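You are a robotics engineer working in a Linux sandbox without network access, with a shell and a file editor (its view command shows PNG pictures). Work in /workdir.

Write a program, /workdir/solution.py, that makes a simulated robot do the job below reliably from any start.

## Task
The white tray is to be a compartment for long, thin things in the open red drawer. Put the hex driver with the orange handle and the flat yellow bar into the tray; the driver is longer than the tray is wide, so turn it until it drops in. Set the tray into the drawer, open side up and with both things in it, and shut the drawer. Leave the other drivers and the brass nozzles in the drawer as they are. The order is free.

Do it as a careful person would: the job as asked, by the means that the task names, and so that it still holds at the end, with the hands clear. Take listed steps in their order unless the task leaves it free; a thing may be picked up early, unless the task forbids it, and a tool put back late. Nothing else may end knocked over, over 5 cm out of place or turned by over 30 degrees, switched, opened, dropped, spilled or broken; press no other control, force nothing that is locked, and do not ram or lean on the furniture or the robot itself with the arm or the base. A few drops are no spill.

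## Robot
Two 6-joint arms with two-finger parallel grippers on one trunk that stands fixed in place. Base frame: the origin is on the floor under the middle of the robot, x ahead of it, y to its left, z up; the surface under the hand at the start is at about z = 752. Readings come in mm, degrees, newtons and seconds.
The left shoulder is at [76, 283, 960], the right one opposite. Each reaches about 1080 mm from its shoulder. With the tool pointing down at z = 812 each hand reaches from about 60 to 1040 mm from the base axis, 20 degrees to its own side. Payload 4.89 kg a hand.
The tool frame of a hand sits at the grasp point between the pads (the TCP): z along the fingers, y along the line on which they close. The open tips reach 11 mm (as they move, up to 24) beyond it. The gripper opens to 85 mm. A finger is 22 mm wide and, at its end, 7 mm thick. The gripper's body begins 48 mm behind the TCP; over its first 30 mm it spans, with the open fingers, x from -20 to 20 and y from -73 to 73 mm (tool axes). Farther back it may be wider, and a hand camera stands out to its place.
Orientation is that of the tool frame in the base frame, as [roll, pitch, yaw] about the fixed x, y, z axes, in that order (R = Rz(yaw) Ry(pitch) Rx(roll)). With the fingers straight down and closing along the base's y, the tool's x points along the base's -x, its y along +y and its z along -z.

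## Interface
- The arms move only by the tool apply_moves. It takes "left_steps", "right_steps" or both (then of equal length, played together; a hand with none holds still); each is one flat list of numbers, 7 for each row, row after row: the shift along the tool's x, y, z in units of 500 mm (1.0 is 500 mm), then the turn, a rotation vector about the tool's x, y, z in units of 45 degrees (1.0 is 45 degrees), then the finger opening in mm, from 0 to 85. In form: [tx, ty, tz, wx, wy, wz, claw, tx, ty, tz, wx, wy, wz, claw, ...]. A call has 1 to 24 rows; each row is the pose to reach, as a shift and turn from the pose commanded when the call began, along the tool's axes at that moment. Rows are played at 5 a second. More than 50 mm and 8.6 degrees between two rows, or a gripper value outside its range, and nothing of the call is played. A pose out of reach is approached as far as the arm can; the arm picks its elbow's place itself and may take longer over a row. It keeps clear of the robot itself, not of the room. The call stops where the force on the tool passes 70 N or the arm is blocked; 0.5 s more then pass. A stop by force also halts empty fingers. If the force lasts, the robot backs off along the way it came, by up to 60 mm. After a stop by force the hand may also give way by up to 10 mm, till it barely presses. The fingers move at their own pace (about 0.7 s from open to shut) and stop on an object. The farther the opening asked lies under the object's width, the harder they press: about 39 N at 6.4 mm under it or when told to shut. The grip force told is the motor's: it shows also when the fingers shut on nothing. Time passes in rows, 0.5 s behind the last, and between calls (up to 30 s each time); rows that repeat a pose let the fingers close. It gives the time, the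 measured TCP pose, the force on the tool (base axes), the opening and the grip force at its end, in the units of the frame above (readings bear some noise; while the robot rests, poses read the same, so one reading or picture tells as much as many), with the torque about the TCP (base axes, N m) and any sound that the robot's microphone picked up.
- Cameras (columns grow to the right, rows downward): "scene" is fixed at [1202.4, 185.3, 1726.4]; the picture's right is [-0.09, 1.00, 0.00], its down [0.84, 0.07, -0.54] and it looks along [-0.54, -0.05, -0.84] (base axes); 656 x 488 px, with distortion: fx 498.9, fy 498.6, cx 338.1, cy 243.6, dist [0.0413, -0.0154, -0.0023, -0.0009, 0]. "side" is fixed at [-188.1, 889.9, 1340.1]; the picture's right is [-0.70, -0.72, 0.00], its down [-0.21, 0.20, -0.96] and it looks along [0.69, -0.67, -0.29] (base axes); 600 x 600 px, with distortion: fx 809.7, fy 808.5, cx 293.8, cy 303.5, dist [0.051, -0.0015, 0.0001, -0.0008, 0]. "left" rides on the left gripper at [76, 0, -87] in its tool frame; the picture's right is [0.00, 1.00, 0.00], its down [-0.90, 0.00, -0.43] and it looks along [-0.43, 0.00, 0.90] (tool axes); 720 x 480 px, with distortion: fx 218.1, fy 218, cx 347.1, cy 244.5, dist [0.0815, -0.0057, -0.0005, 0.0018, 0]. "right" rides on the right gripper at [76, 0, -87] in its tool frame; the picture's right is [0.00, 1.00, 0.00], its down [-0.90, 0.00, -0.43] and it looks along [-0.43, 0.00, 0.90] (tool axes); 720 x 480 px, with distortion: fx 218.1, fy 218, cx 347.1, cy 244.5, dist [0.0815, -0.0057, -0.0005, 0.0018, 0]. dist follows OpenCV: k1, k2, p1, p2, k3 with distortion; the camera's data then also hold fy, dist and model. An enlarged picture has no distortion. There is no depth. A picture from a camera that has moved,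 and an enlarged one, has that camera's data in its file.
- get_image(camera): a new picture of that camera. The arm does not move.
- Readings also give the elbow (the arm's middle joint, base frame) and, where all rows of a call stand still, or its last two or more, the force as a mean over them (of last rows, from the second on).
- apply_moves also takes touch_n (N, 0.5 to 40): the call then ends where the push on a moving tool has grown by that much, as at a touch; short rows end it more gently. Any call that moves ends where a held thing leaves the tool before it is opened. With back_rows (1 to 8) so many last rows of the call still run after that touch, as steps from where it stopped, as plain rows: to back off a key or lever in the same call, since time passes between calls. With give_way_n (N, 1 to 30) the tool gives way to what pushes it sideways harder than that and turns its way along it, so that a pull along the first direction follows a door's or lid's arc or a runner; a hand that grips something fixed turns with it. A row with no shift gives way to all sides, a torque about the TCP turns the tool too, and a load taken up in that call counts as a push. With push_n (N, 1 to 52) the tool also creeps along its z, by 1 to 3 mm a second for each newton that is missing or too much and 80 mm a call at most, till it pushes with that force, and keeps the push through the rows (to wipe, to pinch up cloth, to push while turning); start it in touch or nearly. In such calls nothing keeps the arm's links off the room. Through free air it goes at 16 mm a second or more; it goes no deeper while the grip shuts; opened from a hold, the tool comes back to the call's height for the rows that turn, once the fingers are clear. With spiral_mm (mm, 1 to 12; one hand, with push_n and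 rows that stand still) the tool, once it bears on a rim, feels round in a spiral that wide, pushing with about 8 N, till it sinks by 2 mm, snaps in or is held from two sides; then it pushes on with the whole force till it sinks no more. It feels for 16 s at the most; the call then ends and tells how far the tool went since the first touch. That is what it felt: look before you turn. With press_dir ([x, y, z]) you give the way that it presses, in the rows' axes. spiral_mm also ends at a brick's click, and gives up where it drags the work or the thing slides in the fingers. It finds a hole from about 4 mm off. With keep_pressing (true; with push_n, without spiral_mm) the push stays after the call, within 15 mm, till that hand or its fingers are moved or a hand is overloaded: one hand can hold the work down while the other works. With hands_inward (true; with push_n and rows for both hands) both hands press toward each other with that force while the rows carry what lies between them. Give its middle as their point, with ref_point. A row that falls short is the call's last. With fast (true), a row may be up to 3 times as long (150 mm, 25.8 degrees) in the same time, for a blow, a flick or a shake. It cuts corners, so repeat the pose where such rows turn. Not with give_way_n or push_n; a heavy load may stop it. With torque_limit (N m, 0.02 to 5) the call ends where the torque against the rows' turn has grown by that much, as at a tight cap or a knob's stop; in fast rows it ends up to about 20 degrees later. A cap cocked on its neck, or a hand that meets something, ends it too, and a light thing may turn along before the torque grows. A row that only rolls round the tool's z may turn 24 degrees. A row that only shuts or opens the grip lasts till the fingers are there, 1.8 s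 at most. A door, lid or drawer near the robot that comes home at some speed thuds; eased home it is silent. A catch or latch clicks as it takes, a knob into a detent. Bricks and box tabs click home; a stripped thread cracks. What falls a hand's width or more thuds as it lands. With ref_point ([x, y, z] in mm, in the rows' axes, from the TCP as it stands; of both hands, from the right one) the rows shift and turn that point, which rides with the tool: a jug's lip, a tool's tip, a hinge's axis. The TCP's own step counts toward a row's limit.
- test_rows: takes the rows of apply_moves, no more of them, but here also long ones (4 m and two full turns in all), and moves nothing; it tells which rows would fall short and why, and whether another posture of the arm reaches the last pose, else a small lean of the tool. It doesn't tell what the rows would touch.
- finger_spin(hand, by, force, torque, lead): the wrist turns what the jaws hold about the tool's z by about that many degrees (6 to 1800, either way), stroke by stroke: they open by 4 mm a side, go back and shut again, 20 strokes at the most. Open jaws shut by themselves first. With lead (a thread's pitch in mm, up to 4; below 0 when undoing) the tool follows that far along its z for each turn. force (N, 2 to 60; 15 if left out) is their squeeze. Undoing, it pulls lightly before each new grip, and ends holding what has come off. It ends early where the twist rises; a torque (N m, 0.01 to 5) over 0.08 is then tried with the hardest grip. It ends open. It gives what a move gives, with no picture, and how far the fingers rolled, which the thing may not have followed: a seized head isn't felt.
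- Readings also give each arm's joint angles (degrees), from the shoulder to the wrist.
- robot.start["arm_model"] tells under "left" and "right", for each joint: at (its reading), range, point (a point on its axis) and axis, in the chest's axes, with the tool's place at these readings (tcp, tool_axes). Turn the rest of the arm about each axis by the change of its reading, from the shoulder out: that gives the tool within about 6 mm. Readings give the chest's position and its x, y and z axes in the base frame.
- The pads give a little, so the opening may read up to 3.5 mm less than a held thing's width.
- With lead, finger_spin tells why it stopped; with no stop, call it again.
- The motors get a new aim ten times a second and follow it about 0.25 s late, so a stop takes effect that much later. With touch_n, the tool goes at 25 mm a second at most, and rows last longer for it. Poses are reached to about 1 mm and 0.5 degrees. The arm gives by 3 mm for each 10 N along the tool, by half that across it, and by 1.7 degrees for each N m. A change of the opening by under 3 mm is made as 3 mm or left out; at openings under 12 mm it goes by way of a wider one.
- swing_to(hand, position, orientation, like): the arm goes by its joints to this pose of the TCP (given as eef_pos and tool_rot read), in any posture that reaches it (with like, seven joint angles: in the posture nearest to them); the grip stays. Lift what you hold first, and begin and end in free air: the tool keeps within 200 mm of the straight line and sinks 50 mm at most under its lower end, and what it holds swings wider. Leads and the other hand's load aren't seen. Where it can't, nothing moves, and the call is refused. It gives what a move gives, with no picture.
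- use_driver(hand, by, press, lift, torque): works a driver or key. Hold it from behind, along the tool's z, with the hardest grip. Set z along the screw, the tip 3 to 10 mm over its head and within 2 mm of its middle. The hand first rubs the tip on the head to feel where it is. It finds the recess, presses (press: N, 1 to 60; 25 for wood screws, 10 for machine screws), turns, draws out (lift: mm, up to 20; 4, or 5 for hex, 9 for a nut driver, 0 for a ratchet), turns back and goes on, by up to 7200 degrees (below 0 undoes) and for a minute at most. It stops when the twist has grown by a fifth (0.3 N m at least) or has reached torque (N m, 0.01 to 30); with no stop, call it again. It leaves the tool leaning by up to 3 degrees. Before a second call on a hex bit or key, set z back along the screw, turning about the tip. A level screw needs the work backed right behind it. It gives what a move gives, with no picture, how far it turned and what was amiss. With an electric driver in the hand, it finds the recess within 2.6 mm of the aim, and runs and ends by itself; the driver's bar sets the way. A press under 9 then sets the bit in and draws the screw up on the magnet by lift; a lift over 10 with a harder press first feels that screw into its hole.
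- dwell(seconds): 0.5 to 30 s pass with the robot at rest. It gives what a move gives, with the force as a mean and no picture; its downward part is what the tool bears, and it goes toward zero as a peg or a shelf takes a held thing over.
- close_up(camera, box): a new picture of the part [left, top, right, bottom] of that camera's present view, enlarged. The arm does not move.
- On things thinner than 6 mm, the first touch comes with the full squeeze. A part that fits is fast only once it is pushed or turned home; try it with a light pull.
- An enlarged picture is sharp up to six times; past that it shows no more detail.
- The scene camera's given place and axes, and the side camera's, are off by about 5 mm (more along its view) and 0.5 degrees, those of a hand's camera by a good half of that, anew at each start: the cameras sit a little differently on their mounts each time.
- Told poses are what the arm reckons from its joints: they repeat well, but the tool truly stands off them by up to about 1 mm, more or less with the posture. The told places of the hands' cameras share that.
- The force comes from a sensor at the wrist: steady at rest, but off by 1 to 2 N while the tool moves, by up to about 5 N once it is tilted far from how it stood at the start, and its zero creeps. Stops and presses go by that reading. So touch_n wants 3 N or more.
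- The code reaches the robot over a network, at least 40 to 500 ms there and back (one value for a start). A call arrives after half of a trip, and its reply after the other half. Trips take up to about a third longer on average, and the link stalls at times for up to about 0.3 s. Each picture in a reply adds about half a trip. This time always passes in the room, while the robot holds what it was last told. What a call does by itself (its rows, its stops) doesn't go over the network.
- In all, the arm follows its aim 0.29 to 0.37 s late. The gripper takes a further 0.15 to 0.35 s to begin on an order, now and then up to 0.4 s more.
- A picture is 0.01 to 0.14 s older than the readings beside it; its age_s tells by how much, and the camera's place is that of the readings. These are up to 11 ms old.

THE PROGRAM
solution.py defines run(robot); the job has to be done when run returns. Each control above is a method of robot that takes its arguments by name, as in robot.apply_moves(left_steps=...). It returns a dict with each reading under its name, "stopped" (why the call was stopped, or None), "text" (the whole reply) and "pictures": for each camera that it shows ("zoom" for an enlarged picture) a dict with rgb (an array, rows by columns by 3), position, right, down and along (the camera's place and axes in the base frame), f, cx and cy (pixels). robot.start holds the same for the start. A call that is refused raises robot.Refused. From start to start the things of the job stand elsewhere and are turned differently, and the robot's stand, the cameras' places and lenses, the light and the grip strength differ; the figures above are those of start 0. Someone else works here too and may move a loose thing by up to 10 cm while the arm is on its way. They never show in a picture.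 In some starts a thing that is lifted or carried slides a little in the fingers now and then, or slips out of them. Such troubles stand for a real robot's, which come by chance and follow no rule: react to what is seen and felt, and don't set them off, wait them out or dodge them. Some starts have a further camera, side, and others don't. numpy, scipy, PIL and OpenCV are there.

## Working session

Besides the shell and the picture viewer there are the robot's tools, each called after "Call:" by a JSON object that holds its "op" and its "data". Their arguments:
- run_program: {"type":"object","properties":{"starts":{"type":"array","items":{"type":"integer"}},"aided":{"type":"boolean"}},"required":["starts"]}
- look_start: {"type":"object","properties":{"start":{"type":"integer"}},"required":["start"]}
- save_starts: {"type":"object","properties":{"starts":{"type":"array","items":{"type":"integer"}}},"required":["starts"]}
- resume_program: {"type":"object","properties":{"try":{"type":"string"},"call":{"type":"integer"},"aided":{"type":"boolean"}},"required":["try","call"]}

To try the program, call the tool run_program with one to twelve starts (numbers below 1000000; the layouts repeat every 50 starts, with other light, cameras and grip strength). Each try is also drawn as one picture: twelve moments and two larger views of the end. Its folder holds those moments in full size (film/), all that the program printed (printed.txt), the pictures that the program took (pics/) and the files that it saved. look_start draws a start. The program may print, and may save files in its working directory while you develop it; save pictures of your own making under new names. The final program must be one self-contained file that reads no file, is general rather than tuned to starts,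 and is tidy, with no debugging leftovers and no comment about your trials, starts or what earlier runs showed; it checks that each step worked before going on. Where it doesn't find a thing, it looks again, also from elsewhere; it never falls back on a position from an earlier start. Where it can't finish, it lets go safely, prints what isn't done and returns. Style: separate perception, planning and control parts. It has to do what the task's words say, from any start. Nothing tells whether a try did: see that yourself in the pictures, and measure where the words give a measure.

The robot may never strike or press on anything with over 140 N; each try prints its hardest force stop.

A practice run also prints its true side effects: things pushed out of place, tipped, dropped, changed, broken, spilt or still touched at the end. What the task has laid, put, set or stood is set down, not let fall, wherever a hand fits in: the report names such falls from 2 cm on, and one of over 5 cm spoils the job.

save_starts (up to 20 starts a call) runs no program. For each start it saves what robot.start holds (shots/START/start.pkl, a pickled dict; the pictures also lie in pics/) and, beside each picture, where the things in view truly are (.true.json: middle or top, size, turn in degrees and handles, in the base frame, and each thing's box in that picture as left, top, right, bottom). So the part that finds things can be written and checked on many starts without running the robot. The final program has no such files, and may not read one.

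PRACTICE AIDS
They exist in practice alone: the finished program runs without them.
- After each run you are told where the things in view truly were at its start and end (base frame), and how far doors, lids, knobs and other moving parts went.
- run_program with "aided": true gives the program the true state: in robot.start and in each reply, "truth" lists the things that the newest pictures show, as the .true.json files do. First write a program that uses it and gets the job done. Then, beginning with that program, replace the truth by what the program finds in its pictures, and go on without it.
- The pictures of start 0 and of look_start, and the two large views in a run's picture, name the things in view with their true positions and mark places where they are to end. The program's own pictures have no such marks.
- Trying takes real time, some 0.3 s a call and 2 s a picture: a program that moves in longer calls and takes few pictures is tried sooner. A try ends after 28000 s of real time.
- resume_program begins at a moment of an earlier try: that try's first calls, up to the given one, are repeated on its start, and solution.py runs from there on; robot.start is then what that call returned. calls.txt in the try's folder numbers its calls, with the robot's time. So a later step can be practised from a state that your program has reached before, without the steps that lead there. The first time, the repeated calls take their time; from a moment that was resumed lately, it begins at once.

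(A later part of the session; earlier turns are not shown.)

```bash
cd /workdir; cat src/30_control.py src/40_job.py
```

```text
# ======================================================================================
# Control
# ======================================================================================

class Body:
    """The robot's moves and senses, with its latest readings."""
    MOST_ROWS = 24

    def __init__(self, robot):
        self.robot = robot
        self.reading = robot.start
        self.opening = {hand: WIDE_OPEN for hand in HANDS}   # as last asked for

    def pose(self, hand):
        pose = frame(*self.reading[f"{hand}_eef_pos"])
        pose[:3, :3] = Rotation.from_euler("xyz", self.reading[f"{hand}_tool_rot"], degrees=True).as_matrix()
        return pose

    def gap(self, hand):
        return self.reading[f"{hand}_finger_gap"]

    def force(self, hand):
        return np.array(self.reading[f"{hand}_contact_force"])

    def play(self, hand, poses, **options):
        """One call, with a row for each pose.  Returns why it stopped, or None."""
        steps = inverse(self.pose(hand)) @ np.asarray(poses)
        turns = Rotation.from_matrix(steps[:, :3, :3]).as_rotvec(degrees=True)
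        rows = np.column_stack([steps[:, :3, 3] / 500, turns / 45, np.full(len(steps), self.opening[hand])])
        self.reading = self.robot.apply_moves(**{f"{hand}_steps": rows.ravel().tolist()}, **options)
        return self.reading["stopped"]

    def follow(self, hand, path, stride=45.0, **options):
        """Go along a path, by `stride` a row at most, easing in and out."""
        effort = np.maximum(distance(path[1:], path[:-1]) / stride,
                            angle_between(path[1:], path[:-1]) / min(6.5, stride / 4))
        done = np.concatenate([[0], np.cumsum(effort)])
        for leg in np.array_split(np.arange(1, len(path)), int(done[-1] / (self.MOST_ROWS - 3)) + 1):
            first, last = done[leg[0] - 1], done[leg[-1]]
            weights = np.ones(min(int(np.ceil(last - first)) + 1, self.MOST_ROWS))
            weights[[0, -1]] = 0.5
            marks = np.interp(first + (last - first) * np.cumsum(weights) / weights.sum(), done, range(len(path)))
            stopped = self.play(hand, [self.between(path, mark) for mark in marks], **options)
            if stopped:
                return stopped
        return None

    @staticmethod
    def between(path, mark):
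        index = min(int(mark), len(path) - 2)
        step, part = inverse(path[index]) @ path[index + 1], frame()
        part[:3, 3] = step[:3, 3] * (mark - index)
        part[:3, :3] = Rotation.from_rotvec(Rotation.from_matrix(step[:3, :3]).as_rotvec() * (mark - index)).as_matrix()
        return path[index] @ part

    def go(self, hand, goal, stride=30.0, **options):
        return self.follow(hand, line(self.pose(hand), goal), stride, **options)

    def set_fingers(self, hand, opening):
        """Open or shut the fingers where the hand is; gives the gap they come to."""
        self.opening[hand] = float(np.clip(opening, 0, WIDE_OPEN))
        self.play(hand, [self.pose(hand)] * 2)
        return self.gap(hand)


class Eyes:
    """Takes pictures; the hands' cameras are corrected by what they see of the fingers."""

    def __init__(self, body, arms):
        self.body, self.arms = body, arms
        self.cameras = {name: Camera(picture) for name, picture in body.robot.start["pictures"].items()}
        self.mounts = {hand: inverse(body.pose(hand)) @ self.cameras[hand].pose for hand in HANDS}
        self.shifts = {hand: np.zeros(3) for hand in HANDS}

    def view(self, name):
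        return self.prepare(name, self.body.robot.get_image(camera=name)["pictures"][name], whole=True)

    def close_up(self, hand, points):
        camera = self.cameras[hand]
        camera.pose = self.body.pose(hand) @ self.mounts[hand]
        reply = self.body.robot.close_up(camera=hand, box=camera.box_around(points))
        return self.prepare(hand, reply["pictures"]["zoom"], whole=False)

    def prepare(self, name, picture, whole):
        view = View(picture)
        if name in HANDS:
            tool, gap = self.body.pose(name), self.body.gap(name)
            shift = camera_shift(view, tool, gap) if whole and gap > WIDE_OPEN - 5 else None
            self.shifts[name] = self.shifts[name] if shift is None else shift
            view.pose[:3, 3] += tool[:3, :3] @ self.shifts[name]
        for hand, arm in self.arms.items():
            tool = self.body.pose(hand)
            centres, radii = hand_spheres(np.array(self.body.gap(hand)))
            view.spheres += (*zip(transform(tool, centres), radii), *zip(arm.solve(tool[None])[2][0], Arm.RADII))
        return view


# ======================================================================================
# The job
# ======================================================================================

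class Job:
    MOST_SETBACKS = 16
    MOST_MOVES = 32
    OVERVIEWS = ((165, 250), (165, -130))                         # on the bench
    FURTHER_VIEWS = ((330, 60), (110, 480), (110, -400), (60, 60))

    def __init__(self, robot):
        self.body = Body(robot)
        self.arms = {hand: Arm(robot.start, hand) for hand in HANDS}
        self.eyes = Eyes(self.body, self.arms)
        self.world = World()
        self.last_seen = {}   # Kind -> where a thing was before it was lost from view
        self.looks = []       # poses from which the hands have looked in vain
        self.shut = False

    def run(self):
        setbacks = 0
        for _ in range(self.MOST_MOVES):
            try:
                self.step()
            except Setback as setback:
                print(f"Setback: {setback}.")
                setbacks += 1
                if setbacks > self.MOST_SETBACKS:
                    raise Stuck("too many steps have failed") from setback
            if self.shut:
                return
        raise Stuck("too many moves were needed")

    def step(self):
        if self.world.bench is None:
            self.survey()
        for kind in (TRAY, *TOOLS):
            if kind not in self.world.things:
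                self.locate(kind)
        if self.world.tray_stowed() and not self.world.loose_tools():
            self.shut_drawer()
            return
        move = plan_move(self.world, self.arms)
        if move is None:
            self.looks += [self.body.pose(hand) for hand in HANDS]
            self.survey_bench()
            raise Setback("no way was found to take the next thing")
        handled = riders(self.world, move.grasp.kind)
        self.approach(move.grasp)
        if move.grasp.pins:
            self.draw_out(move)
        else:
            self.transfer(move)
        self.inspect(move.grasp.hand, (TRAY, *TOOLS) if move.goal == "drawer" else
                     (TRAY, *handled) if move.goal == "tray" else handled)

    def unfinished(self):
        """What is not known to be done."""
        world = self.world
        left = [f"the {kind.name} is not in the tray" for kind in world.loose_tools()]
        left += [] if TRAY in world.things and world.tray_stowed() else ["the tray is not in the drawer"]
        return left + ([] if self.shut else ["the drawer is not shut"])

    # ---- Moving through free air ----

    def travel(self, hand, goal, opening):
        body = self.body
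        path = plan_path(Room(self.world), self.arms[hand], body.pose(hand), goal, max(opening, body.gap(hand)))
        if path is None:
            raise Setback(f"the {hand} hand has no free way")
        body.opening[hand] = opening
        self.arrive(hand, path, 45.0)

    def arrive(self, hand, path, stride):
        stopped = self.body.follow(hand, path, stride)
        if stopped or distance(self.body.pose(hand), path[-1]) > 6:
            raise Setback(f"the {hand} hand did not get through ({stopped or 'out of reach'})")

    def park(self, hand):
        goal = frame(340, 600 * self.arms[hand].side, 1150) @ TOOL_DOWN
        if distance(self.body.pose(hand), goal) > 30:
            self.travel(hand, goal, WIDE_OPEN)

    def make_way(self, hand):
        self.park(HANDS[1 - HANDS.index(hand)])

    # ---- Looking ----

    def look_at(self, target, reach):
        """Bring a hand's camera over a point, the nearer hand if it can; gives that hand."""
        def farness(hand):
            return np.linalg.norm(self.arms[hand].base - target) + 0.3 * distance(self.body.pose(hand), frame(*target))

        for hand in sorted(HANDS, key=farness):
            goal = plan_look(Room(self.world), self.arms[hand], self.eyes.mounts[hand], target, reach,
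                             self.body.pose(hand), WIDE_OPEN, self.looks)
            if goal is not None:
                self.make_way(hand)
                self.travel(hand, goal, WIDE_OPEN)
                return hand
        return None

    def survey(self):
        """Find the drawer and the bench, roughly at first, and then all that lies about."""
        views = [self.eyes.prepare(name, picture, whole=True)
                 for name, picture in self.body.robot.start["pictures"].items()]
        for x in (None, 380, 480):
            if x is not None:
                for hand, arm in self.arms.items():
                    self.travel(hand, frame(x, 200 * arm.side, 1200) @ TOOL_DOWN, WIDE_OPEN)
                views = [self.eyes.view(name) for name in self.eyes.cameras]
            if self.place_furniture(views):
                break
        else:
            raise Stuck("the open drawer was not found")
        self.survey_drawer(views)
        self.survey_bench()

    def place_furniture(self, views):
        drawer = find_drawer(views)
        bench = None if drawer is None else find_bench(views, drawer)
        if bench is not None:
            self.world.drawer, self.world.bench = drawer, bench
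        return bench is not None

    def survey_drawer(self, views):
        world = self.world
        hand = self.look_at(transform(world.drawer, [(0.5 * world.drawer_gap(), 0, DRAWER_FLOOR + 60)])[0], 440)
        view = hand and self.eyes.view(hand)
        if not view or find_drawer([view]) is None or not self.place_furniture([view, *views]):
            raise Setback("the drawer does not show from above")
        world.contents = find_contents(view, world)

    def survey_bench(self):
        world, views, grains = self.world, [], {}
        self.forget(list(world.things))
        for x, y in self.OVERVIEWS:
            hand = self.look_at(transform(world.bench, [(x, y, BENCH_TOP)])[0], 400)
            if hand is None:
                continue
            views.append(self.eyes.view(hand))
            for kind in (TRAY, *TOOLS):
                seen = search(views[-1], world, kind)
                grain = seen and np.linalg.norm(seen.pose[:3, 3] - views[-1].position) / seen.share
                if seen and grain < grains.get(kind, np.inf):
                    world.things[kind], grains[kind] = seen.pose, grain
                    self.refresh(self.close_up(hand, [kind]), [kind], known_way=False)
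        for kind in (TRAY, *TOOLS):
            if kind not in world.things:
                self.locate(kind)
        world.clutter = find_clutter(views, world)

    def locate(self, kind):
        """Search for a thing: where it last was, where any camera glimpses it, and then everywhere."""
        world = self.world
        former = [self.last_seen[kind]] if kind in self.last_seen else []
        glimpses = (search(self.eyes.view(name), world, kind) for name in self.eyes.cameras)
        sweep = [*transform(world.bench, [(x, y, BENCH_TOP) for x, y in self.OVERVIEWS + self.FURTHER_VIEWS]),
                 *transform(world.drawer, [(world.drawer_gap() / 2, y, DRAWER_FLOOR) for y in (120, -120)])]
        for target in itertools.chain(former, (seen.pose[:3, 3] for seen in glimpses if seen), sweep, sweep):
            hand = self.look_at(target, 270)
            seen = hand and search(self.eyes.view(hand), world, kind)
            if seen and np.linalg.norm(seen.pose[:3, 3] - target) > 90:
                hand = self.look_at(seen.pose[:3, 3], 270) or hand
                seen = search(self.eyes.view(hand), world, kind) or seen
            if seen:
                world.things[kind] = seen.pose
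                self.refresh(self.close_up(hand, [kind]), [kind], known_way=False)
                self.looks.clear()
                return
            self.looks += [self.body.pose(hand)] if hand else []
        raise Stuck(f"the {kind.name} was not found")

    def close_up(self, hand, kinds):
        return self.eyes.close_up(hand, np.concatenate([
            transform(self.world.things[kind], corners(grown(kind.extent, 18))) for kind in kinds]))

    def forget(self, kinds):
        for kind in set(kinds) & set(self.world.things):
            self.last_seen[kind] = self.world.things.pop(kind)[:3, 3]

    def refresh(self, view, kinds, known_way=True):
        """Bring the things up to date with a view; gives those that were not where expected."""
        missed = []
        for kind in kinds:
            seen = settle(view, self.world, kind, self.world.things[kind], known_way)
            if seen and seen.share > 0.3:
                self.world.shift(kind, seen.pose)
            else:
                missed.append(kind)
        return missed

    def inspect(self, hand, kinds, view=None):
        """Look closely at things.  Those that have gone are searched for, from here and
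        from higher up, or else forgotten."""
        missed = self.refresh(view or self.close_up(hand, kinds), kinds)
        for rise in (0, 130):
            if missed and (not rise or self.rise(hand, rise)):
                view = self.eyes.view(hand)
                for kind in list(missed):
                    seen = search(view, self.world, kind)
                    if seen:
                        self.world.shift(kind, seen.pose)
                        missed.remove(kind)
        if missed:
            self.forget(missed)
            raise Setback(f"the {' and the '.join(kind.name for kind in missed)} cannot be seen where expected")

    def rise(self, hand, height):
        """Go straight up, if there is room."""
        now = self.body.pose(hand)
        path = straight_way(Room(self.world, without=TOOLS), self.arms[hand], now, frame(z=height) @ now,
                            self.body.gap(hand), 10.0)
        return path is not None and not self.body.follow(hand, path, 30.0)

    # ---- Handling ----

    def holds(self, hand, kind):
        return self.body.opening[hand] == 0 and 0.5 * kind.thickness < self.body.gap(hand) < kind.thickness + 4

    def approach(self, grasp):
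        """Bring the hand above a thing, until a look from there finds it in line with the fingers."""
        hand, kind = grasp.hand, grasp.kind
        handled = riders(self.world, kind)
        self.make_way(hand)
        for _ in range(4):
            self.world.misses.append(grasp.pick_pose(self.world))   # unless the hand gets there
            self.travel(hand, grasp.hover_pose(self.world), grasp.opening)
            self.world.misses.pop()
            self.inspect(hand, handled)
            if riders(self.world, kind) != handled or not still_fits(self.world, self.arms[hand], grasp):
                raise Setback(f"the {kind.name} cannot be taken as planned")
            if distance(self.body.pose(hand), grasp.hover_pose(self.world)) < 15:
                return
        raise Setback(f"the {kind.name} does not stay put")

    def transfer(self, move):
        """Take a thing and deliver it.  If that fails, it has to be looked for anew."""
        handled = riders(self.world, move.grasp.kind)
        try:
            self.take(move.grasp)
            self.deliver(move)
        except Setback:
            self.set_aside(move.grasp)
            self.forget(handled)
            raise

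    def take(self, grasp):
        """Come down on a thing, shut the fingers on it and lift it."""
        body, hand, kind = self.body, grasp.hand, grasp.kind
        pick = grasp.pick_pose(self.world)
        body.go(hand, pick @ frame(z=-0.65 * APPROACH))
        body.go(hand, pick, touch_n=6)
        if distance(body.pose(hand), pick) > 4:
            self.world.misses.append(pick)
            raise Setback(f"the fingers met something above the {kind.name}")
        body.set_fingers(hand, 0)
        if not self.holds(hand, kind):
            self.world.misses.append(pick)
            raise Setback(f"the fingers missed the {kind.name}")
        self.arrive(hand, line(body.pose(hand), frame(z=grasp.lift_height()) @ body.pose(hand)), 12.0)

    def check_hold(self, grasp, held, also=()):
        """Make sure of the grip and measure it.  Gives the tool in the thing's frame, and the view."""
        hand, kind = grasp.hand, grasp.kind
        if not self.holds(hand, kind):
            raise Setback(f"the {kind.name} has slipped out of the fingers")
        tool = self.body.pose(hand)
        self.world = moved(self.world, kind, tool @ inverse(held))
        if not grasp.balanced:
            return held, None
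        view = self.close_up(hand, [kind, *also])
        pose = see_in_hand(view, kind, self.world.things[kind])
        if pose is not None:
            self.world = moved(self.world, kind, pose)
        return inverse(self.world.things[kind]) @ tool, view

    def deliver(self, move):
        """Carry the held thing to its goal and set it down there."""
        grasp, body = move.grasp, self.body
        hand, kind, arm = grasp.hand, grasp.kind, self.arms[grasp.hand]
        held, _ = self.check_hold(grasp, grasp.held)
        place, blocked = None, []
        for _ in range(8):
            checked = place is not None
            place = best_place(self.world, arm, kind, held, move.goals(self.world, place, blocked), body.pose(hand))[0]
            path = None if place is None else plan_carry(self.world, arm, grasp, held, body.pose(hand), place)
            if path is None:
                raise Setback(f"the {kind.name} cannot be brought to its place")
            self.arrive(hand, path, 30.0)
            if checked and distance(path[0], path[-1]) < 8 and angle_between(path[0], path[-1]) < 4:
                if self.lower(hand, kind, place @ held, slack=min(7 + 4 * len(blocked), 15)):
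                    self.world = moved(self.world, kind, place)
                    self.release(hand, release_opening(kind))
                    return
                blocked.append(place)
            held, view = self.check_hold(grasp, held, [TRAY] * (move.goal == "tray"))
            if move.goal == "tray":
                self.inspect(hand, [TRAY], view)
        raise Setback(f"the {kind.name} does not go down into its place")

    def lower(self, hand, kind, goal, slack):
        """Set the held thing down by touch.  If it comes to rest too high, lift it again."""
        above = self.body.pose(hand)
        self.body.go(hand, frame(z=-10) @ goal, touch_n=4)
        if not self.holds(hand, kind):
            raise Setback(f"the {kind.name} has slipped out of the fingers")
        if self.body.pose(hand)[2, 3] < goal[2, 3] + slack:
            return True
        self.body.go(hand, above, 12.0)
        return False

    def draw_out(self, move):
        """Pin a tool under the shut finger tips and slide it to its spot."""
        grasp, body = move.grasp, self.body
        hand, contact = grasp.hand, grasp.pick_pose(self.world)
        place = move.spots[0][0]
        body.go(hand, frame(z=PIN_RUN_UP) @ contact, touch_n=6)
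        body.go(hand, frame(z=-5) @ contact, 2.0, touch_n=3)
        if distance(body.pose(hand), contact) < 3.5:
            pressing = frame(z=-1.5) @ body.pose(hand)
            body.follow(hand, line(pressing, frame(*(place - self.world.things[grasp.kind])[:3, 3]) @ pressing), 10.0)
            self.world.things[grasp.kind] = place
        else:
            self.world.misses.append(contact)
        body.go(hand, frame(z=PIN_RUN_UP) @ body.pose(hand), 12.0)
        body.go(hand, body.pose(hand) @ frame(z=-APPROACH), 15.0)

    def release(self, hand, opening):
        self.body.set_fingers(hand, opening)
        self.body.go(hand, self.body.pose(hand) @ frame(z=-APPROACH), 15.0)

    def set_aside(self, grasp):
        """After a failed step: put what is still held on a free spot, and get the fingers clear."""
        if self.holds(grasp.hand, grasp.kind):
            places, costs = free_spots(self.world, grasp.kind)
            try:
                return self.deliver(Move(grasp, "bench", (places[:300], costs[:300])))
            except Setback as setback:
                print(f"Setback: {setback}.")
        self.let_go(grasp.hand, grasp.opening)

    def let_go(self, hand, opening):
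        """Set down whatever the hand holds right where it is, and draw the fingers back."""
        if self.body.opening[hand] == 0 and self.body.gap(hand) > 1:
            self.body.go(hand, frame(z=-220) @ self.body.pose(hand), touch_n=4)
        self.release(hand, max(opening, self.body.gap(hand)))

    def shut_drawer(self):
        body, world = self.body, self.world
        plan = plan_push(world, self.arms)
        if plan is None:
            raise Stuck("neither hand can push the drawer home")
        hand, push = plan
        self.make_way(hand)
        start = world.drawer @ frame(-PUSH_RUN_UP) @ push
        self.travel(hand, frame(z=70) @ start, 0.0)
        self.arrive(hand, line(body.pose(hand), start), 20.0)
        gap = world.drawer_gap()
        for travel, stride, force in ((8, 2.0, 12), (gap - 22, 5.0, 12), (gap + 14, 1.0, 10)):
            stopped = body.follow(hand, line(body.pose(hand), world.drawer @ frame(travel) @ push), stride, touch_n=force)
            if stopped:
                break
        travelled = (inverse(world.drawer) @ body.pose(hand) @ inverse(push))[0, 3]
        world.drawer = world.drawer @ frame(max(travelled, 0))
        body.go(hand, world.drawer @ frame(-2 * PUSH_RUN_UP) @ push, 15.0)
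        if not stopped or gap - travelled > 9:
            raise Stuck(f"the drawer stopped {gap - travelled:.0f} mm short of home")
        self.shut = True


def run(robot):
    job = Job(robot)
    try:
        job.run()
    except (Stuck, robot.Refused) as trouble:
        for hand in HANDS:
            if job.body.opening[hand] == 0:
                job.let_go(hand, job.body.gap(hand) + 10)
        print(f"Gave up: {trouble}. Not done: {'; '.join(job.unfinished())}.")
    else:
        print("Done: both things lie in the tray, the tray is in the drawer, and the drawer is shut.")
    for hand in HANDS:
        try:
            job.park(hand)
        except (Setback, robot.Refused) as trouble:
            print(f"Not parked: {trouble}.")
```

```bash
cd /workdir; sed -n 1,290p src/20_plan.py
```

```text
# ======================================================================================
# Planning: reach and clearance
# ======================================================================================

FAR = 40.0           # clearances are told up to this
CARRY_HEIGHT = 36.0  # under a carried thing: it clears the tray's rim and the clutter
DRAG_HEIGHT = 3.0    # for a thing taken off its balance, which is drawn along the top
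APPROACH = 60.0      # the last stretch to a grasp, along the fingers
PUSH_RUN_UP = 22.0   # before the fingers meet the drawer's front
PIN_RUN_UP = 10.0    # above a tool that is to be pinned
PIN_TRAVEL = 190.0   # the farthest that it is slid
TIP_GAP = 1.5        # between the finger tips and what the thing lies on


def thing_points(kind):
    """Points along the outer edges of a thing, in its frame."""
    points = []
    for box in kind.parts:
        xs, ys = (np.linspace(low, high, int((high - low) / 16) + 2) for low, high in (box[0:2], box[2:4]))
        points += [(x, y, z) for x in xs for y in ys for z in box[4:6]
                   if x in box[0:2] or y in box[2:4]]
    return np.unique(np.array(points), axis=0)


class Room:
    """The obstacles, each a box with a margin for how well its place is known."""

    def __init__(self, world, without=()):
        self.boxes = [(np.eye(4), box, 10.0) for box in TRUNK]
        if world.bench is not None:
            self.boxes += [(world.bench, BENCH_SLAB, 0.0)]
            self.boxes += [(world.bench, box, 0.0) for box in BENCH_BODY]
            self.boxes += [(world.bench, box, 6.0) for box in PRINTER]
            self.boxes += [(world.drawer, box, 0.0) for box in (DRAWER_FRONT, *DRAWER_BOX)]
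        self.boxes += [(pose, box, 3.0) for pose, box in world.clutter + world.contents]
        self.boxes += [(pose, box, 1.0) for kind, pose in world.things.items() if kind not in without
                       for box in kind.parts]

    def clearance(self, points, radii=0.0, floor=-np.inf):
        """The least gap for each set of spheres; what ends at or under `floor` is left out."""
        points = np.asarray(points, np.float32)
        radii = np.asarray(radii, np.float32)
        least = np.full(len(points), FAR)
        if not len(points):
            return least
        low, high = points.min(1) - radii.max() - FAR, points.max(1) + radii.max() + FAR
        for pose, box, margin in self.boxes:
            ends = transform(pose, corners(box))
            if ends[:, 2].max() <= floor + 0.5:
                continue
            near = np.flatnonzero(np.all((low < ends.max(0)) & (high > ends.min(0)), 1))
            if len(near):
                middle, half = ends.mean(0).astype(np.float32), np.float32(np.diff(box)[::2] / 2)
                beyond = np.abs((points[near] - middle) @ np.float32(pose[:3, :3])) - half
                gap = np.linalg.norm(np.maximum(beyond, 0), axis=-1) + np.minimum(beyond.max(-1), 0)
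                least[near] = np.minimum(least[near], (gap - radii).min(1) - margin)
        return least

    def check(self, arm, poses, opening, floor=-np.inf, carried=None):
        """Clearance and joint reserve for tool poses; out of reach, the clearance is -FAR.
        The fingers may come down to `floor`.  `carried` holds points in the tool's frame."""
        spare, _, links = arm.solve(poses)
        clear = np.full(len(poses), -FAR)
        ok = np.flatnonzero(spare > 0)
        centres, radii = hand_spheres(np.broadcast_to(opening, len(poses))[ok].astype(float))
        centres = transform(poses[ok], centres)
        above = (centres[..., 2] - radii)[:, radii > 8].min(1) - floor
        gaps = [self.clearance(centres, radii, floor), self.clearance(links[ok], Arm.RADII),
                np.where(above > 0, FAR, above)]
        if carried is not None:
            gaps.append(self.clearance(transform(poses[ok], carried), floor=floor))
        clear[ok] = np.min(gaps, 0)
        return clear, spare


def strain(clear, spare):
    """The cost of being close to obstacles and to the ends of the arm's range."""
    return 1.5 * np.maximum(12 - clear, 0) + 0.6 * np.maximum(15 - spare, 0)


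# ======================================================================================
# Planning: paths
# ======================================================================================

def line(a, b, winding=0):
    """Closely spaced poses on the straight way; the turn about the vertical comes apart
    from the rest, so that what is held level at both ends stays level."""
    spin = wrap(yaw_of(b) - yaw_of(a)) + 360 * winding
    rest = Rotation.from_matrix((turn("z", -spin) @ b)[:3, :3] @ a[:3, :3].T).as_rotvec()
    count = int(max(distance(a, b) / 8, (abs(spin) + np.degrees(np.linalg.norm(rest))) / 2.5)) + 2
    share = np.linspace(0, 1, count)[:, None]
    poses = turn("z", spin * share[:, 0])
    poses[:, :3, :3] = poses[:, :3, :3] @ Rotation.from_rotvec(rest * share).as_matrix() @ a[:3, :3]
    poses[:, :3, 3] = a[:3, 3] + (b - a)[:3, 3] * share
    return poses


def straight_way(room, arm, a, b, opening, wanted, floor=-np.inf, carried=None):
    """The straight way, turning whichever way the wrist allows, if it keeps the wanted
    clearance; near its ends, what those have will do.  Else None."""
    short = wrap(yaw_of(b) - yaw_of(a))
    for winding in (0, -np.sign(short)):
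        poses = line(a, b, winding)
        spare, roll, _ = arm.solve(poses)
        if spare.min() > min(0, spare[0] - 1) and spare[-1] > 0 and np.abs(np.diff(roll)).max() < 90:
            reached = poses[spare > 0]
            clear = room.check(arm, reached, opening, floor, carried)[0]
            near_ends = [clear[end] - 1 + 0.08 * np.maximum(distance(reached, poses[end]) - 40, 0) for end in (0, -1)]
            if np.all(clear >= np.minimum(wanted, np.minimum(*near_ends))):
                return poses
    return None


def plan_path(room, arm, start, goal, opening, carried=None):
    """Poses from start to goal, by as few and short detours as will do; None if none does."""
    nodes = [start, goal]
    for end in (start, goal):
        back = np.append((arm.base - end[:3, 3])[:2], 0)
        back /= np.linalg.norm(back)
        attitudes = [end] if carried is not None else [end, levelled(end, end[2, 3]) @ TOOL_DOWN]
        for pose, up, away in itertools.product(attitudes, (0, 50, 160), (0, 70, 180)):
            nodes.append(frame(*(back * away + [0, 0, up])) @ pose)
    nodes += [frame(*goal[:2, 3], start[2, 3]) @ frame(*-goal[:3, 3]) @ goal,
              frame(*start[:2, 3], goal[2, 3]) @ frame(*-start[:3, 3]) @ start]
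    for end, ahead, z in itertools.product((start, goal), (430, 600), (1020, 1170)):
        nodes.append(frame(*(arm.base[:2] + [ahead, 0] - end[:2, 3]), z - end[2, 3]) @ end)
    nodes = np.array(nodes)
    usable = room.check(arm, nodes, opening, carried=carried)[0] > 10
    usable[:2] = True
    nodes = nodes[usable]
    length = distance(nodes[:, None], nodes[None]) + 1.5 * angle_between(nodes[:, None], nodes[None]) + 40
    queue, done = [(length[0, 1], 0.0, 0, 0)], {}
    while queue and 1 not in done:
        _, cost, node, parent = heapq.heappop(queue)
        if node in done:
            continue
        way = nodes[:1] if node == 0 else straight_way(room, arm, nodes[parent], nodes[node], opening, 10.0,
                                                       carried=carried)
        if way is not None:
            done[node] = way if node == 0 else np.concatenate([done[parent], way[1:]])
            for other in set(range(len(nodes))) - set(done):
                total = cost + length[node, other]
                heapq.heappush(queue, (total + length[other, 1], total, other, node))
    return done.get(1)


def plan_look(room, arm, camera_in_tool, target, reach, now, opening, avoid=()):
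    """A tool pose that brings the target into the free part of the hand camera's picture,
    from about `reach` away and as steeply as may be, and not as in the poses to avoid."""
    yaw, lean, away = grid(np.arange(-150, 151, 15), np.arange(-10, 41, 10), (reach, 0.8 * reach))
    poses = frame(yaw=yaw) @ TOOL_DOWN @ turn("y", -lean)
    cameras = poses @ camera_in_tool
    sight = cameras[:, :3, :3] @ [0.0, -np.sin(np.radians(19)), np.cos(np.radians(19))]
    poses[:, :3, 3] = target - away[:, None] * sight - cameras[:, :3, 3]
    clear, spare = room.check(arm, poses, opening)
    cost = np.degrees(np.arccos(-sight[:, 2])) + 0.1 * np.abs(yaw) + 0.04 * angle_between(poses, now)
    cost += 50 * (1 - away / reach) + strain(clear - 20, spare)
    for other in avoid:
        cost += np.maximum(90 - angle_between(poses, other), 0)
    cost[clear < 15] = np.inf
    return poses[np.argmin(cost)] if np.isfinite(cost.min()) else None


# ======================================================================================
# Planning: grasps and places
# ======================================================================================

@dataclass
class Grasp:
    hand: str
    kind: Kind
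    tool: np.ndarray   # the tool in the thing's frame, as the fingers come down
    held: np.ndarray   # the same once they have shut, which squares the thing up
    floor: float       # what lies under the tips, over the thing's foot
    opening: float
    balanced: bool     # the thing hangs level from this grasp
    cost: float

    @property
    def pins(self):
        """The fingers stay shut, and only press on the thing's top."""
        return self.opening == 0

    def pick_pose(self, world):
        return world.things[self.kind] @ self.tool

    def hover_pose(self, world):
        return self.pick_pose(world) @ frame(z=-APPROACH)

    def lift_height(self):
        return CARRY_HEIGHT if self.balanced else 0.0 if self.pins else DRAG_HEIGHT


def release_opening(kind):
    return max(kind.thickness + 8, 14.0)


def riders(world, kind):
    """The thing and what moves with it."""
    return (kind, *world.load()) if kind is TRAY else (kind,)


def grasp_table(kind, plain):
    """Ways to take a thing, in its frame.  The fingers may lean along it, stand askew to
    it and cant a little sideways; `plain` keeps to the nearly upright, square ones."""
    leans = (0, -12, 12) if plain else (0, -12, 12, -24, 24, -35, 35, -45, 45, -55, 55)
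    skews, cants = ((0,), (0,)) if plain else ((0, -12, 12, -24, 24), (0, -10, 10))
    site, flip, lean, skew, cant, slack = grid(range(len(kind.sites)), (0, 180), leans, skews, cants, (9.0, 4.5))
    x, y, floor, direction = np.array(kind.sites, float)[site.astype(int)].T
    slope, height = np.radians(np.abs(lean)), kind.extent[5] - floor
    footprint = 2 * FINGER_HALF_WIDTH / np.cos(slope) + height * np.tan(slope)
    opening = kind.thickness / np.cos(np.radians(skew)) + footprint * np.tan(np.radians(np.abs(skew))) + 2 * slack
    opening = np.maximum(opening + height * np.tan(np.radians(np.abs(cant))), 13.0)
    attitude = TOOL_DOWN @ turn("y", lean) @ turn("x", cant)
    low_corner = FINGER_HALF_WIDTH * np.abs(attitude[:, 2, 0]) + (opening / 2 + FINGER_TIP) * np.abs(attitude[:, 2, 1])
    tips = frame(9 * attitude[:, 0, 2], 0, floor + TIP_GAP + low_corner)
    tool, held = (frame(x, y, 0, direction + flip + angle) @ tips @ attitude @ frame(z=-tip_reach(kind.thickness))
                  for angle in (skew, 0))
    offset = np.abs(np.where(direction == 0, x - kind.balance, 30 + np.abs(y)))
    balanced = (offset < 16) & (cant == 0)
    if kind is TRAY:
        balanced &= np.abs(lean) < 25
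    cost = (0.5 * np.abs(lean) + 1.2 * np.abs(skew) + 2.5 * np.abs(cant) + 0.5 * offset + 1.5 * (9 - slack))
    keep = balanced if plain else slice(None)
    return tool[keep], held[keep], floor[keep], opening[keep], balanced[keep], cost[keep]


def pin_table(kind):
    """Ways to press an edge of the shut finger tips on a tool's top, laid out like grasps."""
    x, heading, lean = grid([site[0] for site in kind.sites], np.arange(0, 360, 15), (-20, 20, -32, 32, -44, 44, -56, 56))
    tool = (frame(x, 0, kind.extent[5], heading) @ TOOL_DOWN @ turn("y", lean)
            @ frame(FINGER_HALF_WIDTH * np.sign(lean), 0, -tip_reach(0)))
    nothing = np.zeros(len(x))
    return tool, tool, nothing, nothing, nothing > 0, 0.3 * np.abs(lean) + 0.2 * np.abs(x - kind.balance)


def find_grasps(world, arms, kind, plain=False, pin=False):
    """The grasps that an arm can reach and come down to, cheapest first."""
    pose = world.things[kind]
    tool, held, floor, opening, balanced, cost = pin_table(kind) if pin else grasp_table(kind, plain)
    room, others = Room(world), Room(world, without=riders(world, kind))
    beside = Room(world, without=(kind,))
    squared = pose @ tool @ inverse(held)
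    for miss in world.misses:
        cost = cost + 40 * (distance(pose @ tool, miss) + angle_between(pose @ tool, miss) < 14)
    points = thing_points(kind)
    squeeze = min(0.0, others.clearance(transform(pose, points)[None], floor=pose[2, 3])[0] - 2)
    grasps = []
    for hand, arm in arms.items():
        lifted = frame(z=np.where(balanced, CARRY_HEIGHT, PIN_RUN_UP if pin else DRAG_HEIGHT)) @ pose @ tool
        stages = [(beside, pose @ tool), (beside, lifted), (room, pose @ tool @ frame(z=-APPROACH)),
                  (beside, pose @ tool @ frame(z=-APPROACH / 3))]
        ok = np.flatnonzero(np.min([arm.solve(poses)[0] for _, poses in stages], 0) > 0)
        clear, spare = np.full(len(ok), FAR), np.full(len(ok), np.inf)
        for obstacles, poses in stages:
            stage = obstacles.check(arm, poses[ok], opening[ok], pose[2, 3] + floor[0])
            clear, spare = np.minimum(clear, stage[0]), np.minimum(spare, stage[1])
            ok, clear, spare = (values[clear > 0] for values in (ok, clear, spare))
        free = others.clearance(transform(squared[ok], points), floor=pose[2, 3]) > squeeze
        rises = others.clearance(transform(frame(z=CARRY_HEIGHT) @ squared[ok], points)) > 0
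        grasps += [Grasp(hand, kind, tool[i], held[i], floor[i], opening[i], bool(balanced[i] and up), cost[i] + extra)
                   for i, extra, up in zip(ok[free], strain(clear, spare)[free], rises[free])]
    return sorted(grasps, key=lambda grasp: grasp.cost)


def still_fits(world, arm, grasp):
    """Whether a grasp holds good after the things have been seen anew."""
    poses = np.array([grasp.pick_pose(world), frame(z=grasp.lift_height()) @ grasp.pick_pose(world),
                      grasp.pick_pose(world) @ frame(z=-APPROACH / 3), grasp.hover_pose(world)])
    floor = world.things[grasp.kind][2, 3] + grasp.floor
    return Room(world, without=(grasp.kind,)).check(arm, poses, grasp.opening, floor)[0].min() > -1.0


def rate_places(world, arm, kind, held, places):
    """The cost of setting the held thing down at each pose and drawing the hand back."""
    room = Room(world, without=riders(world, kind))
    floor = places[:, 2, 3].min() + (TRAY_FLOOR if kind is TRAY else 0.0)
    tools = places @ held
    cost = np.zeros(len(places))
    for poses in (tools, frame(z=CARRY_HEIGHT) @ tools, tools @ frame(z=-APPROACH)):
        ok = np.flatnonzero(np.isfinite(cost))
        clear, spare = room.check(arm, poses[ok], release_opening(kind), floor)
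        cost[ok] = np.where(clear > 0, np.maximum(cost[ok], strain(clear, spare)), np.inf)
    return cost


def lanes_in_tray(world, kind):
    """Poses along the tray's length, and their costs: beside the other tool's lane, and
    leaving a strip along each long wall for the finger that will lift the tray."""
    lane = 17.0 if kind is DRIVER else 25.0
```

```bash
cd /workdir; sed -n 290,550p src/20_plan.py
```

```text
    lane = 17.0 if kind is DRIVER else 25.0
    y, x, yaw = grid([side * (lane + more) for side in (-1, 1) for more in (0, 3, -4, 6, -10, 11)],
                     (0,) if kind is DRIVER else (0, -14, 14), (0, 180))
    places = levelled(world.things[TRAY], world.things[TRAY][2, 3]) @ frame(x, y, TRAY_FLOOR, yaw)
    others = Room(world, without=(kind, TRAY))
    free = others.clearance(transform(places, thing_points(kind)), floor=places[0, 2, 3]) > 3
    return places[free], (2.0 * np.abs(np.abs(y) - lane) + 0.3 * np.abs(x))[free]


def spots_in_drawer(world):
    """Tray poses on the drawer's floor with the most room around them, and their costs."""
    inside = (inverse(world.drawer) @ world.bench)[0, 3]
    x, y, yaw = grid(np.arange(DRAWER_INSIDE[0] + 62, inside - 62, 5), np.arange(-185, 186, 8), np.arange(-90, 90, 6))
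    places = world.drawer @ frame(x, y, DRAWER_FLOOR, yaw)
    room = np.full(len(places), FAR)
    obstacles = [transform(pose, [(a, b, 0) for a in np.linspace(*box[0:2], 9) for b in box[2:4]])
                 for pose, box in world.contents]
    obstacles += [transform(pose, thing_points(kind)) for kind, pose in world.things.items()
                  if kind in world.loose_tools() and not world.on_bench(kind)]
    for points in obstacles:
        beyond = np.abs(transform(inverse(places), points)[..., :2]) - TRAY.extent[1:4:2]
        room = np.minimum(room, (np.linalg.norm(np.maximum(beyond, 0), axis=-1)).min(1))
    ends = transform(frame(x, y, 0, yaw), corners(TRAY.extent))
    room = np.min([room, ends[..., 0].min(1) - DRAWER_INSIDE[0], inside - ends[..., 0].max(1),
                   DRAWER_INSIDE[3] - np.abs(ends[..., 1]).max(1)], 0)
    best = [i for i in np.argsort(-room)[:40] if room[i] > 4]
    return (np.concatenate([places[best], places[best] @ turn("z", 180)]), np.tile(2 * (FAR - room[best]), 2))


def best_place(world, arm, kind, held, goals, now):
    """The cheapest of the goals (poses and costs) for a thing that is held at `now`."""
    places, cost = goals
    if not len(places):
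        return None, np.inf
    turning = np.abs(arm.solve(places @ held)[1] - arm.solve(now[None])[1])
    cost = cost + rate_places(world, arm, kind, held, places) + 0.04 * turning
    return (places[np.argmin(cost)], cost.min()) if np.isfinite(cost.min()) else (None, np.inf)


def distinct(grasps, count):
    """The cheapest grasps of each hand, skipping those that hold a thing the same way."""
    chosen = {hand: {} for hand in HANDS}
    for grasp in grasps:
        if len(chosen[grasp.hand]) < count:
            key = (*np.round(grasp.held[:3, :3], 1).ravel(), *np.round(grasp.held[:2, 3] / 40))
            chosen[grasp.hand].setdefault(key, grasp)
    return sorted((grasp for of_hand in chosen.values() for grasp in of_hand.values()), key=lambda grasp: grasp.cost)


def plan_transfer(world, arms, grasps, goals):
    """The cheapest balanced grasp from which one of the goals can be reached, or None."""
    best, least = None, np.inf
    for grasp in distinct([grasp for grasp in grasps if grasp.balanced], 14):
        if grasp.cost >= least:
            break
        cost = best_place(world, arms[grasp.hand], grasp.kind, grasp.held, goals, grasp.pick_pose(world))[1]
        if grasp.cost + cost < least:
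            best, least = grasp, grasp.cost + cost
    return best


def free_spots(world, kind):
    """Poses on the bench with room around them, and their costs, the nearest first."""
    now = world.things[kind]
    x, y, spin = grid(np.arange(40, 380, 20), np.arange(-380, 481, 25), (0, -25, 25, -50, 50, -90, 90))
    places = world.bench @ frame(x, y, BENCH_TOP)
    places[:, :3, :3] = turn("z", yaw_of(now) + spin)[:, :3, :3]
    points = transform(places, thing_points(kind)[::2])
    room = Room(world, without=riders(world, kind)).clearance(points, floor=BENCH_TOP)
    room = np.minimum(room, transform(inverse(world.bench), points)[..., 0].min(1) + 10)
    cost = 0.15 * distance(places, now) + 0.2 * np.abs(spin) + 1.5 * np.maximum(32 - room, 0)
    order = [i for i in np.argsort(cost) if room[i] > 15]
    return places[order], cost[order]


def moved(world, kind, place):
    """The world after the thing, with all that rides on it, has been set at the place."""
    shift = place @ inverse(world.things[kind])
    return world.with_things({rider: shift @ world.things[rider] for rider in riders(world, kind)})


def plan_carry(world, arm, grasp, held, now, place):
    """The way of the tool from `now`, with the thing in hand, to above its place."""
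    room = Room(world, without=riders(world, grasp.kind))
    carried = transform(inverse(held), thing_points(grasp.kind))
    above = frame(z=grasp.lift_height()) @ place @ held
    if grasp.balanced:
        return plan_path(room, arm, now, above, grasp.kind.thickness, carried)
    return straight_way(room, arm, now, above, min(grasp.opening, grasp.kind.thickness), 5.0, place[2, 3], carried)


def plan_relay(world, arms, grasps, serves, quick):
    """A move that brings the thing to a free spot on the bench, where `serves` holds.
    `quick` weeds out spots at little cost.  None if there is no such move."""
    kind = grasps[0].kind
    places, costs = free_spots(world, kind)
    keep = quick(places)
    if grasps[0].pins:
        keep &= (angle_between(places, world.things[kind]) < 1) & (distance(places, world.things[kind]) < PIN_TRAVEL)
    places, costs = places[keep], costs[keep]
    grasps = distinct(grasps, 12)
    reach = [arms[grasp.hand].solve(frame(z=grasp.lift_height()) @ places @ grasp.held)[0] > 0 for grasp in grasps]
    pairs = sorted((costs[i] + grasp.cost + (0 if grasp.balanced else 15), i, g)
                   for g, grasp in enumerate(grasps) for i in np.flatnonzero(reach[g])[:150])
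    verdicts = {}
    for _, i, g in pairs[:600]:
        grasp, arm = grasps[g], arms[grasps[g].hand]
        if not verdicts.get(i, True) or np.isinf(rate_places(world, arm, kind, grasp.held, places[i:i + 1])[0]):
            continue
        lifted = frame(z=grasp.lift_height()) @ grasp.pick_pose(world)
        if plan_carry(world, arm, grasp, grasp.held, lifted, places[i]) is None:
            continue
        verdicts[i] = serves(moved(world, kind, places[i]))
        if verdicts[i]:
            return Move(grasp, "bench", (places[i:i + 1], costs[i:i + 1]))
    return None


# ======================================================================================
# Planning: what to move next
# ======================================================================================

@dataclass
class Move:
    """Take a thing by this grasp and bring it into the tray or the drawer, or to a spot."""
    grasp: Grasp
    goal: str
    spots: tuple = None   # on the bench: poses and their costs

    def goals(self, world, chosen=None, blocked=()):
        """The poses that will do, and their costs.  These favour the one chosen before,
        unless the thing would not go down there."""
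        places, cost = self.spots or (lanes_in_tray(world, self.grasp.kind) if self.goal == "tray"
                                      else spots_in_drawer(world))
        if chosen is not None:
            cost = cost + np.minimum(2 * distance(places, chosen) + angle_between(places, chosen), 25)
        for place in blocked[1:]:
            cost = cost + 5 * np.maximum(12 - distance(places, place), 0)
        return places, cost


def reached_upright(arm, places, reserve=8.0):
    """Whether the arm gets its fingers straight down over the middle of each pose."""
    poses = frame(z=30 + CARRY_HEIGHT) @ places @ TOOL_DOWN
    return np.maximum(arm.solve(poses)[0], arm.solve(poses @ turn("z", 90))[0]) > reserve


def plain_grasps(kind, hands):
    tool, held, floor, opening, balanced, cost = grasp_table(kind, plain=True)
    return [Grasp(hand, kind, tool[i], held[i], floor[i], opening[i], True, cost[i])
            for hand in hands for i in np.argsort(cost)]


def tray_serves(world, arms, drawer_spots, tool_grasps):
    """Whether the tray can be filled where it stands, and be lifted into the drawer then."""
    for kind, grasps in tool_grasps.items():
        lanes = lanes_in_tray(world, kind)
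        if plan_transfer(world, arms, grasps, lanes) is None:
            hands = {grasp.hand for grasp in grasps} or HANDS
            if plan_transfer(world, arms, plain_grasps(kind, hands), lanes) is None:
                return False
    return plan_transfer(world, arms, find_grasps(world, arms, TRAY, plain=True), drawer_spots) is not None


def plan_tray_relay(world, arms, tool_grasps, serves):
    grasps = find_grasps(world, arms, TRAY)
    if not grasps:
        return None
    needed = [{grasp.hand for grasp in of_tool} or HANDS for of_tool in tool_grasps.values()] + [HANDS]
    for reserve in (8.0, -12.9):
        def quick(places):
            reached = {hand: reached_upright(arms[hand], places, reserve) for hand in HANDS}
            return np.all([np.any([reached[hand] for hand in hands], 0) for hands in needed], 0)
        relay = plan_relay(world, arms, grasps, serves, quick)
        if relay:
            return relay
    return None


def plan_tool_relay(world, arms, kind, grasps, hands=HANDS):
    """Bring a tool to where one of these hands can lift it: in the fingers if they get a
    fair hold of it, else under their tips."""
    def quick(places):
        return np.any([reached_upright(arms[hand], places) for hand in hands], 0)

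    def serves(after):
        return any(grasp.hand in hands and grasp.balanced for grasp in find_grasps(after, arms, kind, plain=True))

    fair = [grasp for grasp in grasps if grasp.cost < 90]
    move = fair and plan_relay(world, arms, fair, serves, quick)
    for fallback in (lambda: find_grasps(world, arms, kind, pin=True), lambda: grasps[len(fair):]):
        others = [] if move else fallback()
        move = move or others and plan_relay(world, arms, others, serves, quick)
    return move or None


def still_open(world, arms, relay):
    """Whether a relay that was planned with the tray left out can be made all the same."""
    grasp, arm, place = relay.grasp, arms[relay.grasp.hand], relay.spots[0][0]
    lifted = frame(z=grasp.lift_height()) @ grasp.pick_pose(world)
    return (still_fits(world, arm, grasp) and plan_carry(world, arm, grasp, grasp.held, lifted, place) is not None
            and distance(world.things[TRAY], place) > 170)


def plan_move(world, arms):
    """The next thing to move: tools out of tight spots, the tray within reach, the tools
    into it, by way of a handier spot if need be, and then the tray into the drawer.
    None if nothing can be moved."""
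    tool_grasps = {kind: find_grasps(world, arms, kind) for kind in world.loose_tools()}
    drawer_spots = None if world.tray_stowed() else spots_in_drawer(world)

    def serves(after):
        return tray_serves(after, arms, drawer_spots, tool_grasps)

    def moves():
        for kind, grasps in tool_grasps.items():
            if not any(grasp.balanced for grasp in grasps):
                yield plan_tool_relay(world, arms, kind, grasps)
        if world.on_bench(TRAY) and not serves(world):
            yield plan_tray_relay(world, arms, tool_grasps, serves)
        if not tool_grasps:
            grasp = plan_transfer(world, arms, find_grasps(world, arms, TRAY), drawer_spots)
            yield grasp and Move(grasp, "drawer")
        for kind, grasps in tool_grasps.items():
            grasp = plan_transfer(world, arms, grasps, lanes_in_tray(world, kind))
            yield grasp and Move(grasp, "tray")
        for kind, grasps in tool_grasps.items():
            lanes = lanes_in_tray(world, kind)
            hands = [hand for hand in HANDS if plan_transfer(world, arms, plain_grasps(kind, [hand]), lanes)]
            yield hands and plan_tool_relay(world, arms, kind, grasps, hands)
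        bare = world.with_things(dict.fromkeys(riders(world, TRAY)))
        for kind in tool_grasps if world.on_bench(TRAY) else ():
            relay = plan_tool_relay(bare, arms, kind, find_grasps(bare, arms, kind))
            yield relay and plan_tray_relay(world, arms, {}, lambda after: still_open(after, arms, relay))

    return next(filter(None, moves()), None)


def plan_push(world, arms):
    """The hand to shut the drawer with, and its pose in the drawer's frame as the shut
    fingers touch the front.  None if neither hand gets all the way."""
    y, lean, yaw = grid(np.arange(-150, 151, 30), (22, 30, 14), (0, -20, 20))
    pushes = frame(0, y, DRAWER_FRONT[5] - 32, yaw) @ TOOL_DOWN @ turn("y", -lean) @ frame(z=-tip_reach(0))
    tips = corners((-FINGER_HALF_WIDTH, FINGER_HALF_WIDTH, -FINGER_TIP, FINGER_TIP, tip_reach(0), tip_reach(0)))
    pushes[:, 0, 3] -= transform(pushes, tips)[..., 0].max(1)
    costs = []
    for arm in arms.values():
        cost = 0.05 * np.abs(y) + 0.3 * np.abs(lean - 22) + 0.2 * np.abs(yaw)
        for travel in np.linspace(0, world.drawer_gap(), 4):
            drawer = world.drawer @ frame(travel)
            room = Room(replace(world, drawer=drawer, things={}, contents=[]))
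            clear, spare = room.check(arm, drawer @ frame(-PUSH_RUN_UP) @ pushes, 0.0)
            touching = room.check(arm, drawer @ frame(-4) @ pushes, 0.0)
            cost = cost + np.where(np.minimum(clear, touching[0]) > 2, strain(clear, spare), np.inf)
        costs.append(cost)
    hand, index = np.unravel_index(np.argmin(costs), np.shape(costs))
    return (list(arms)[hand], pushes[index]) if np.isfinite(np.min(costs)) else None
```

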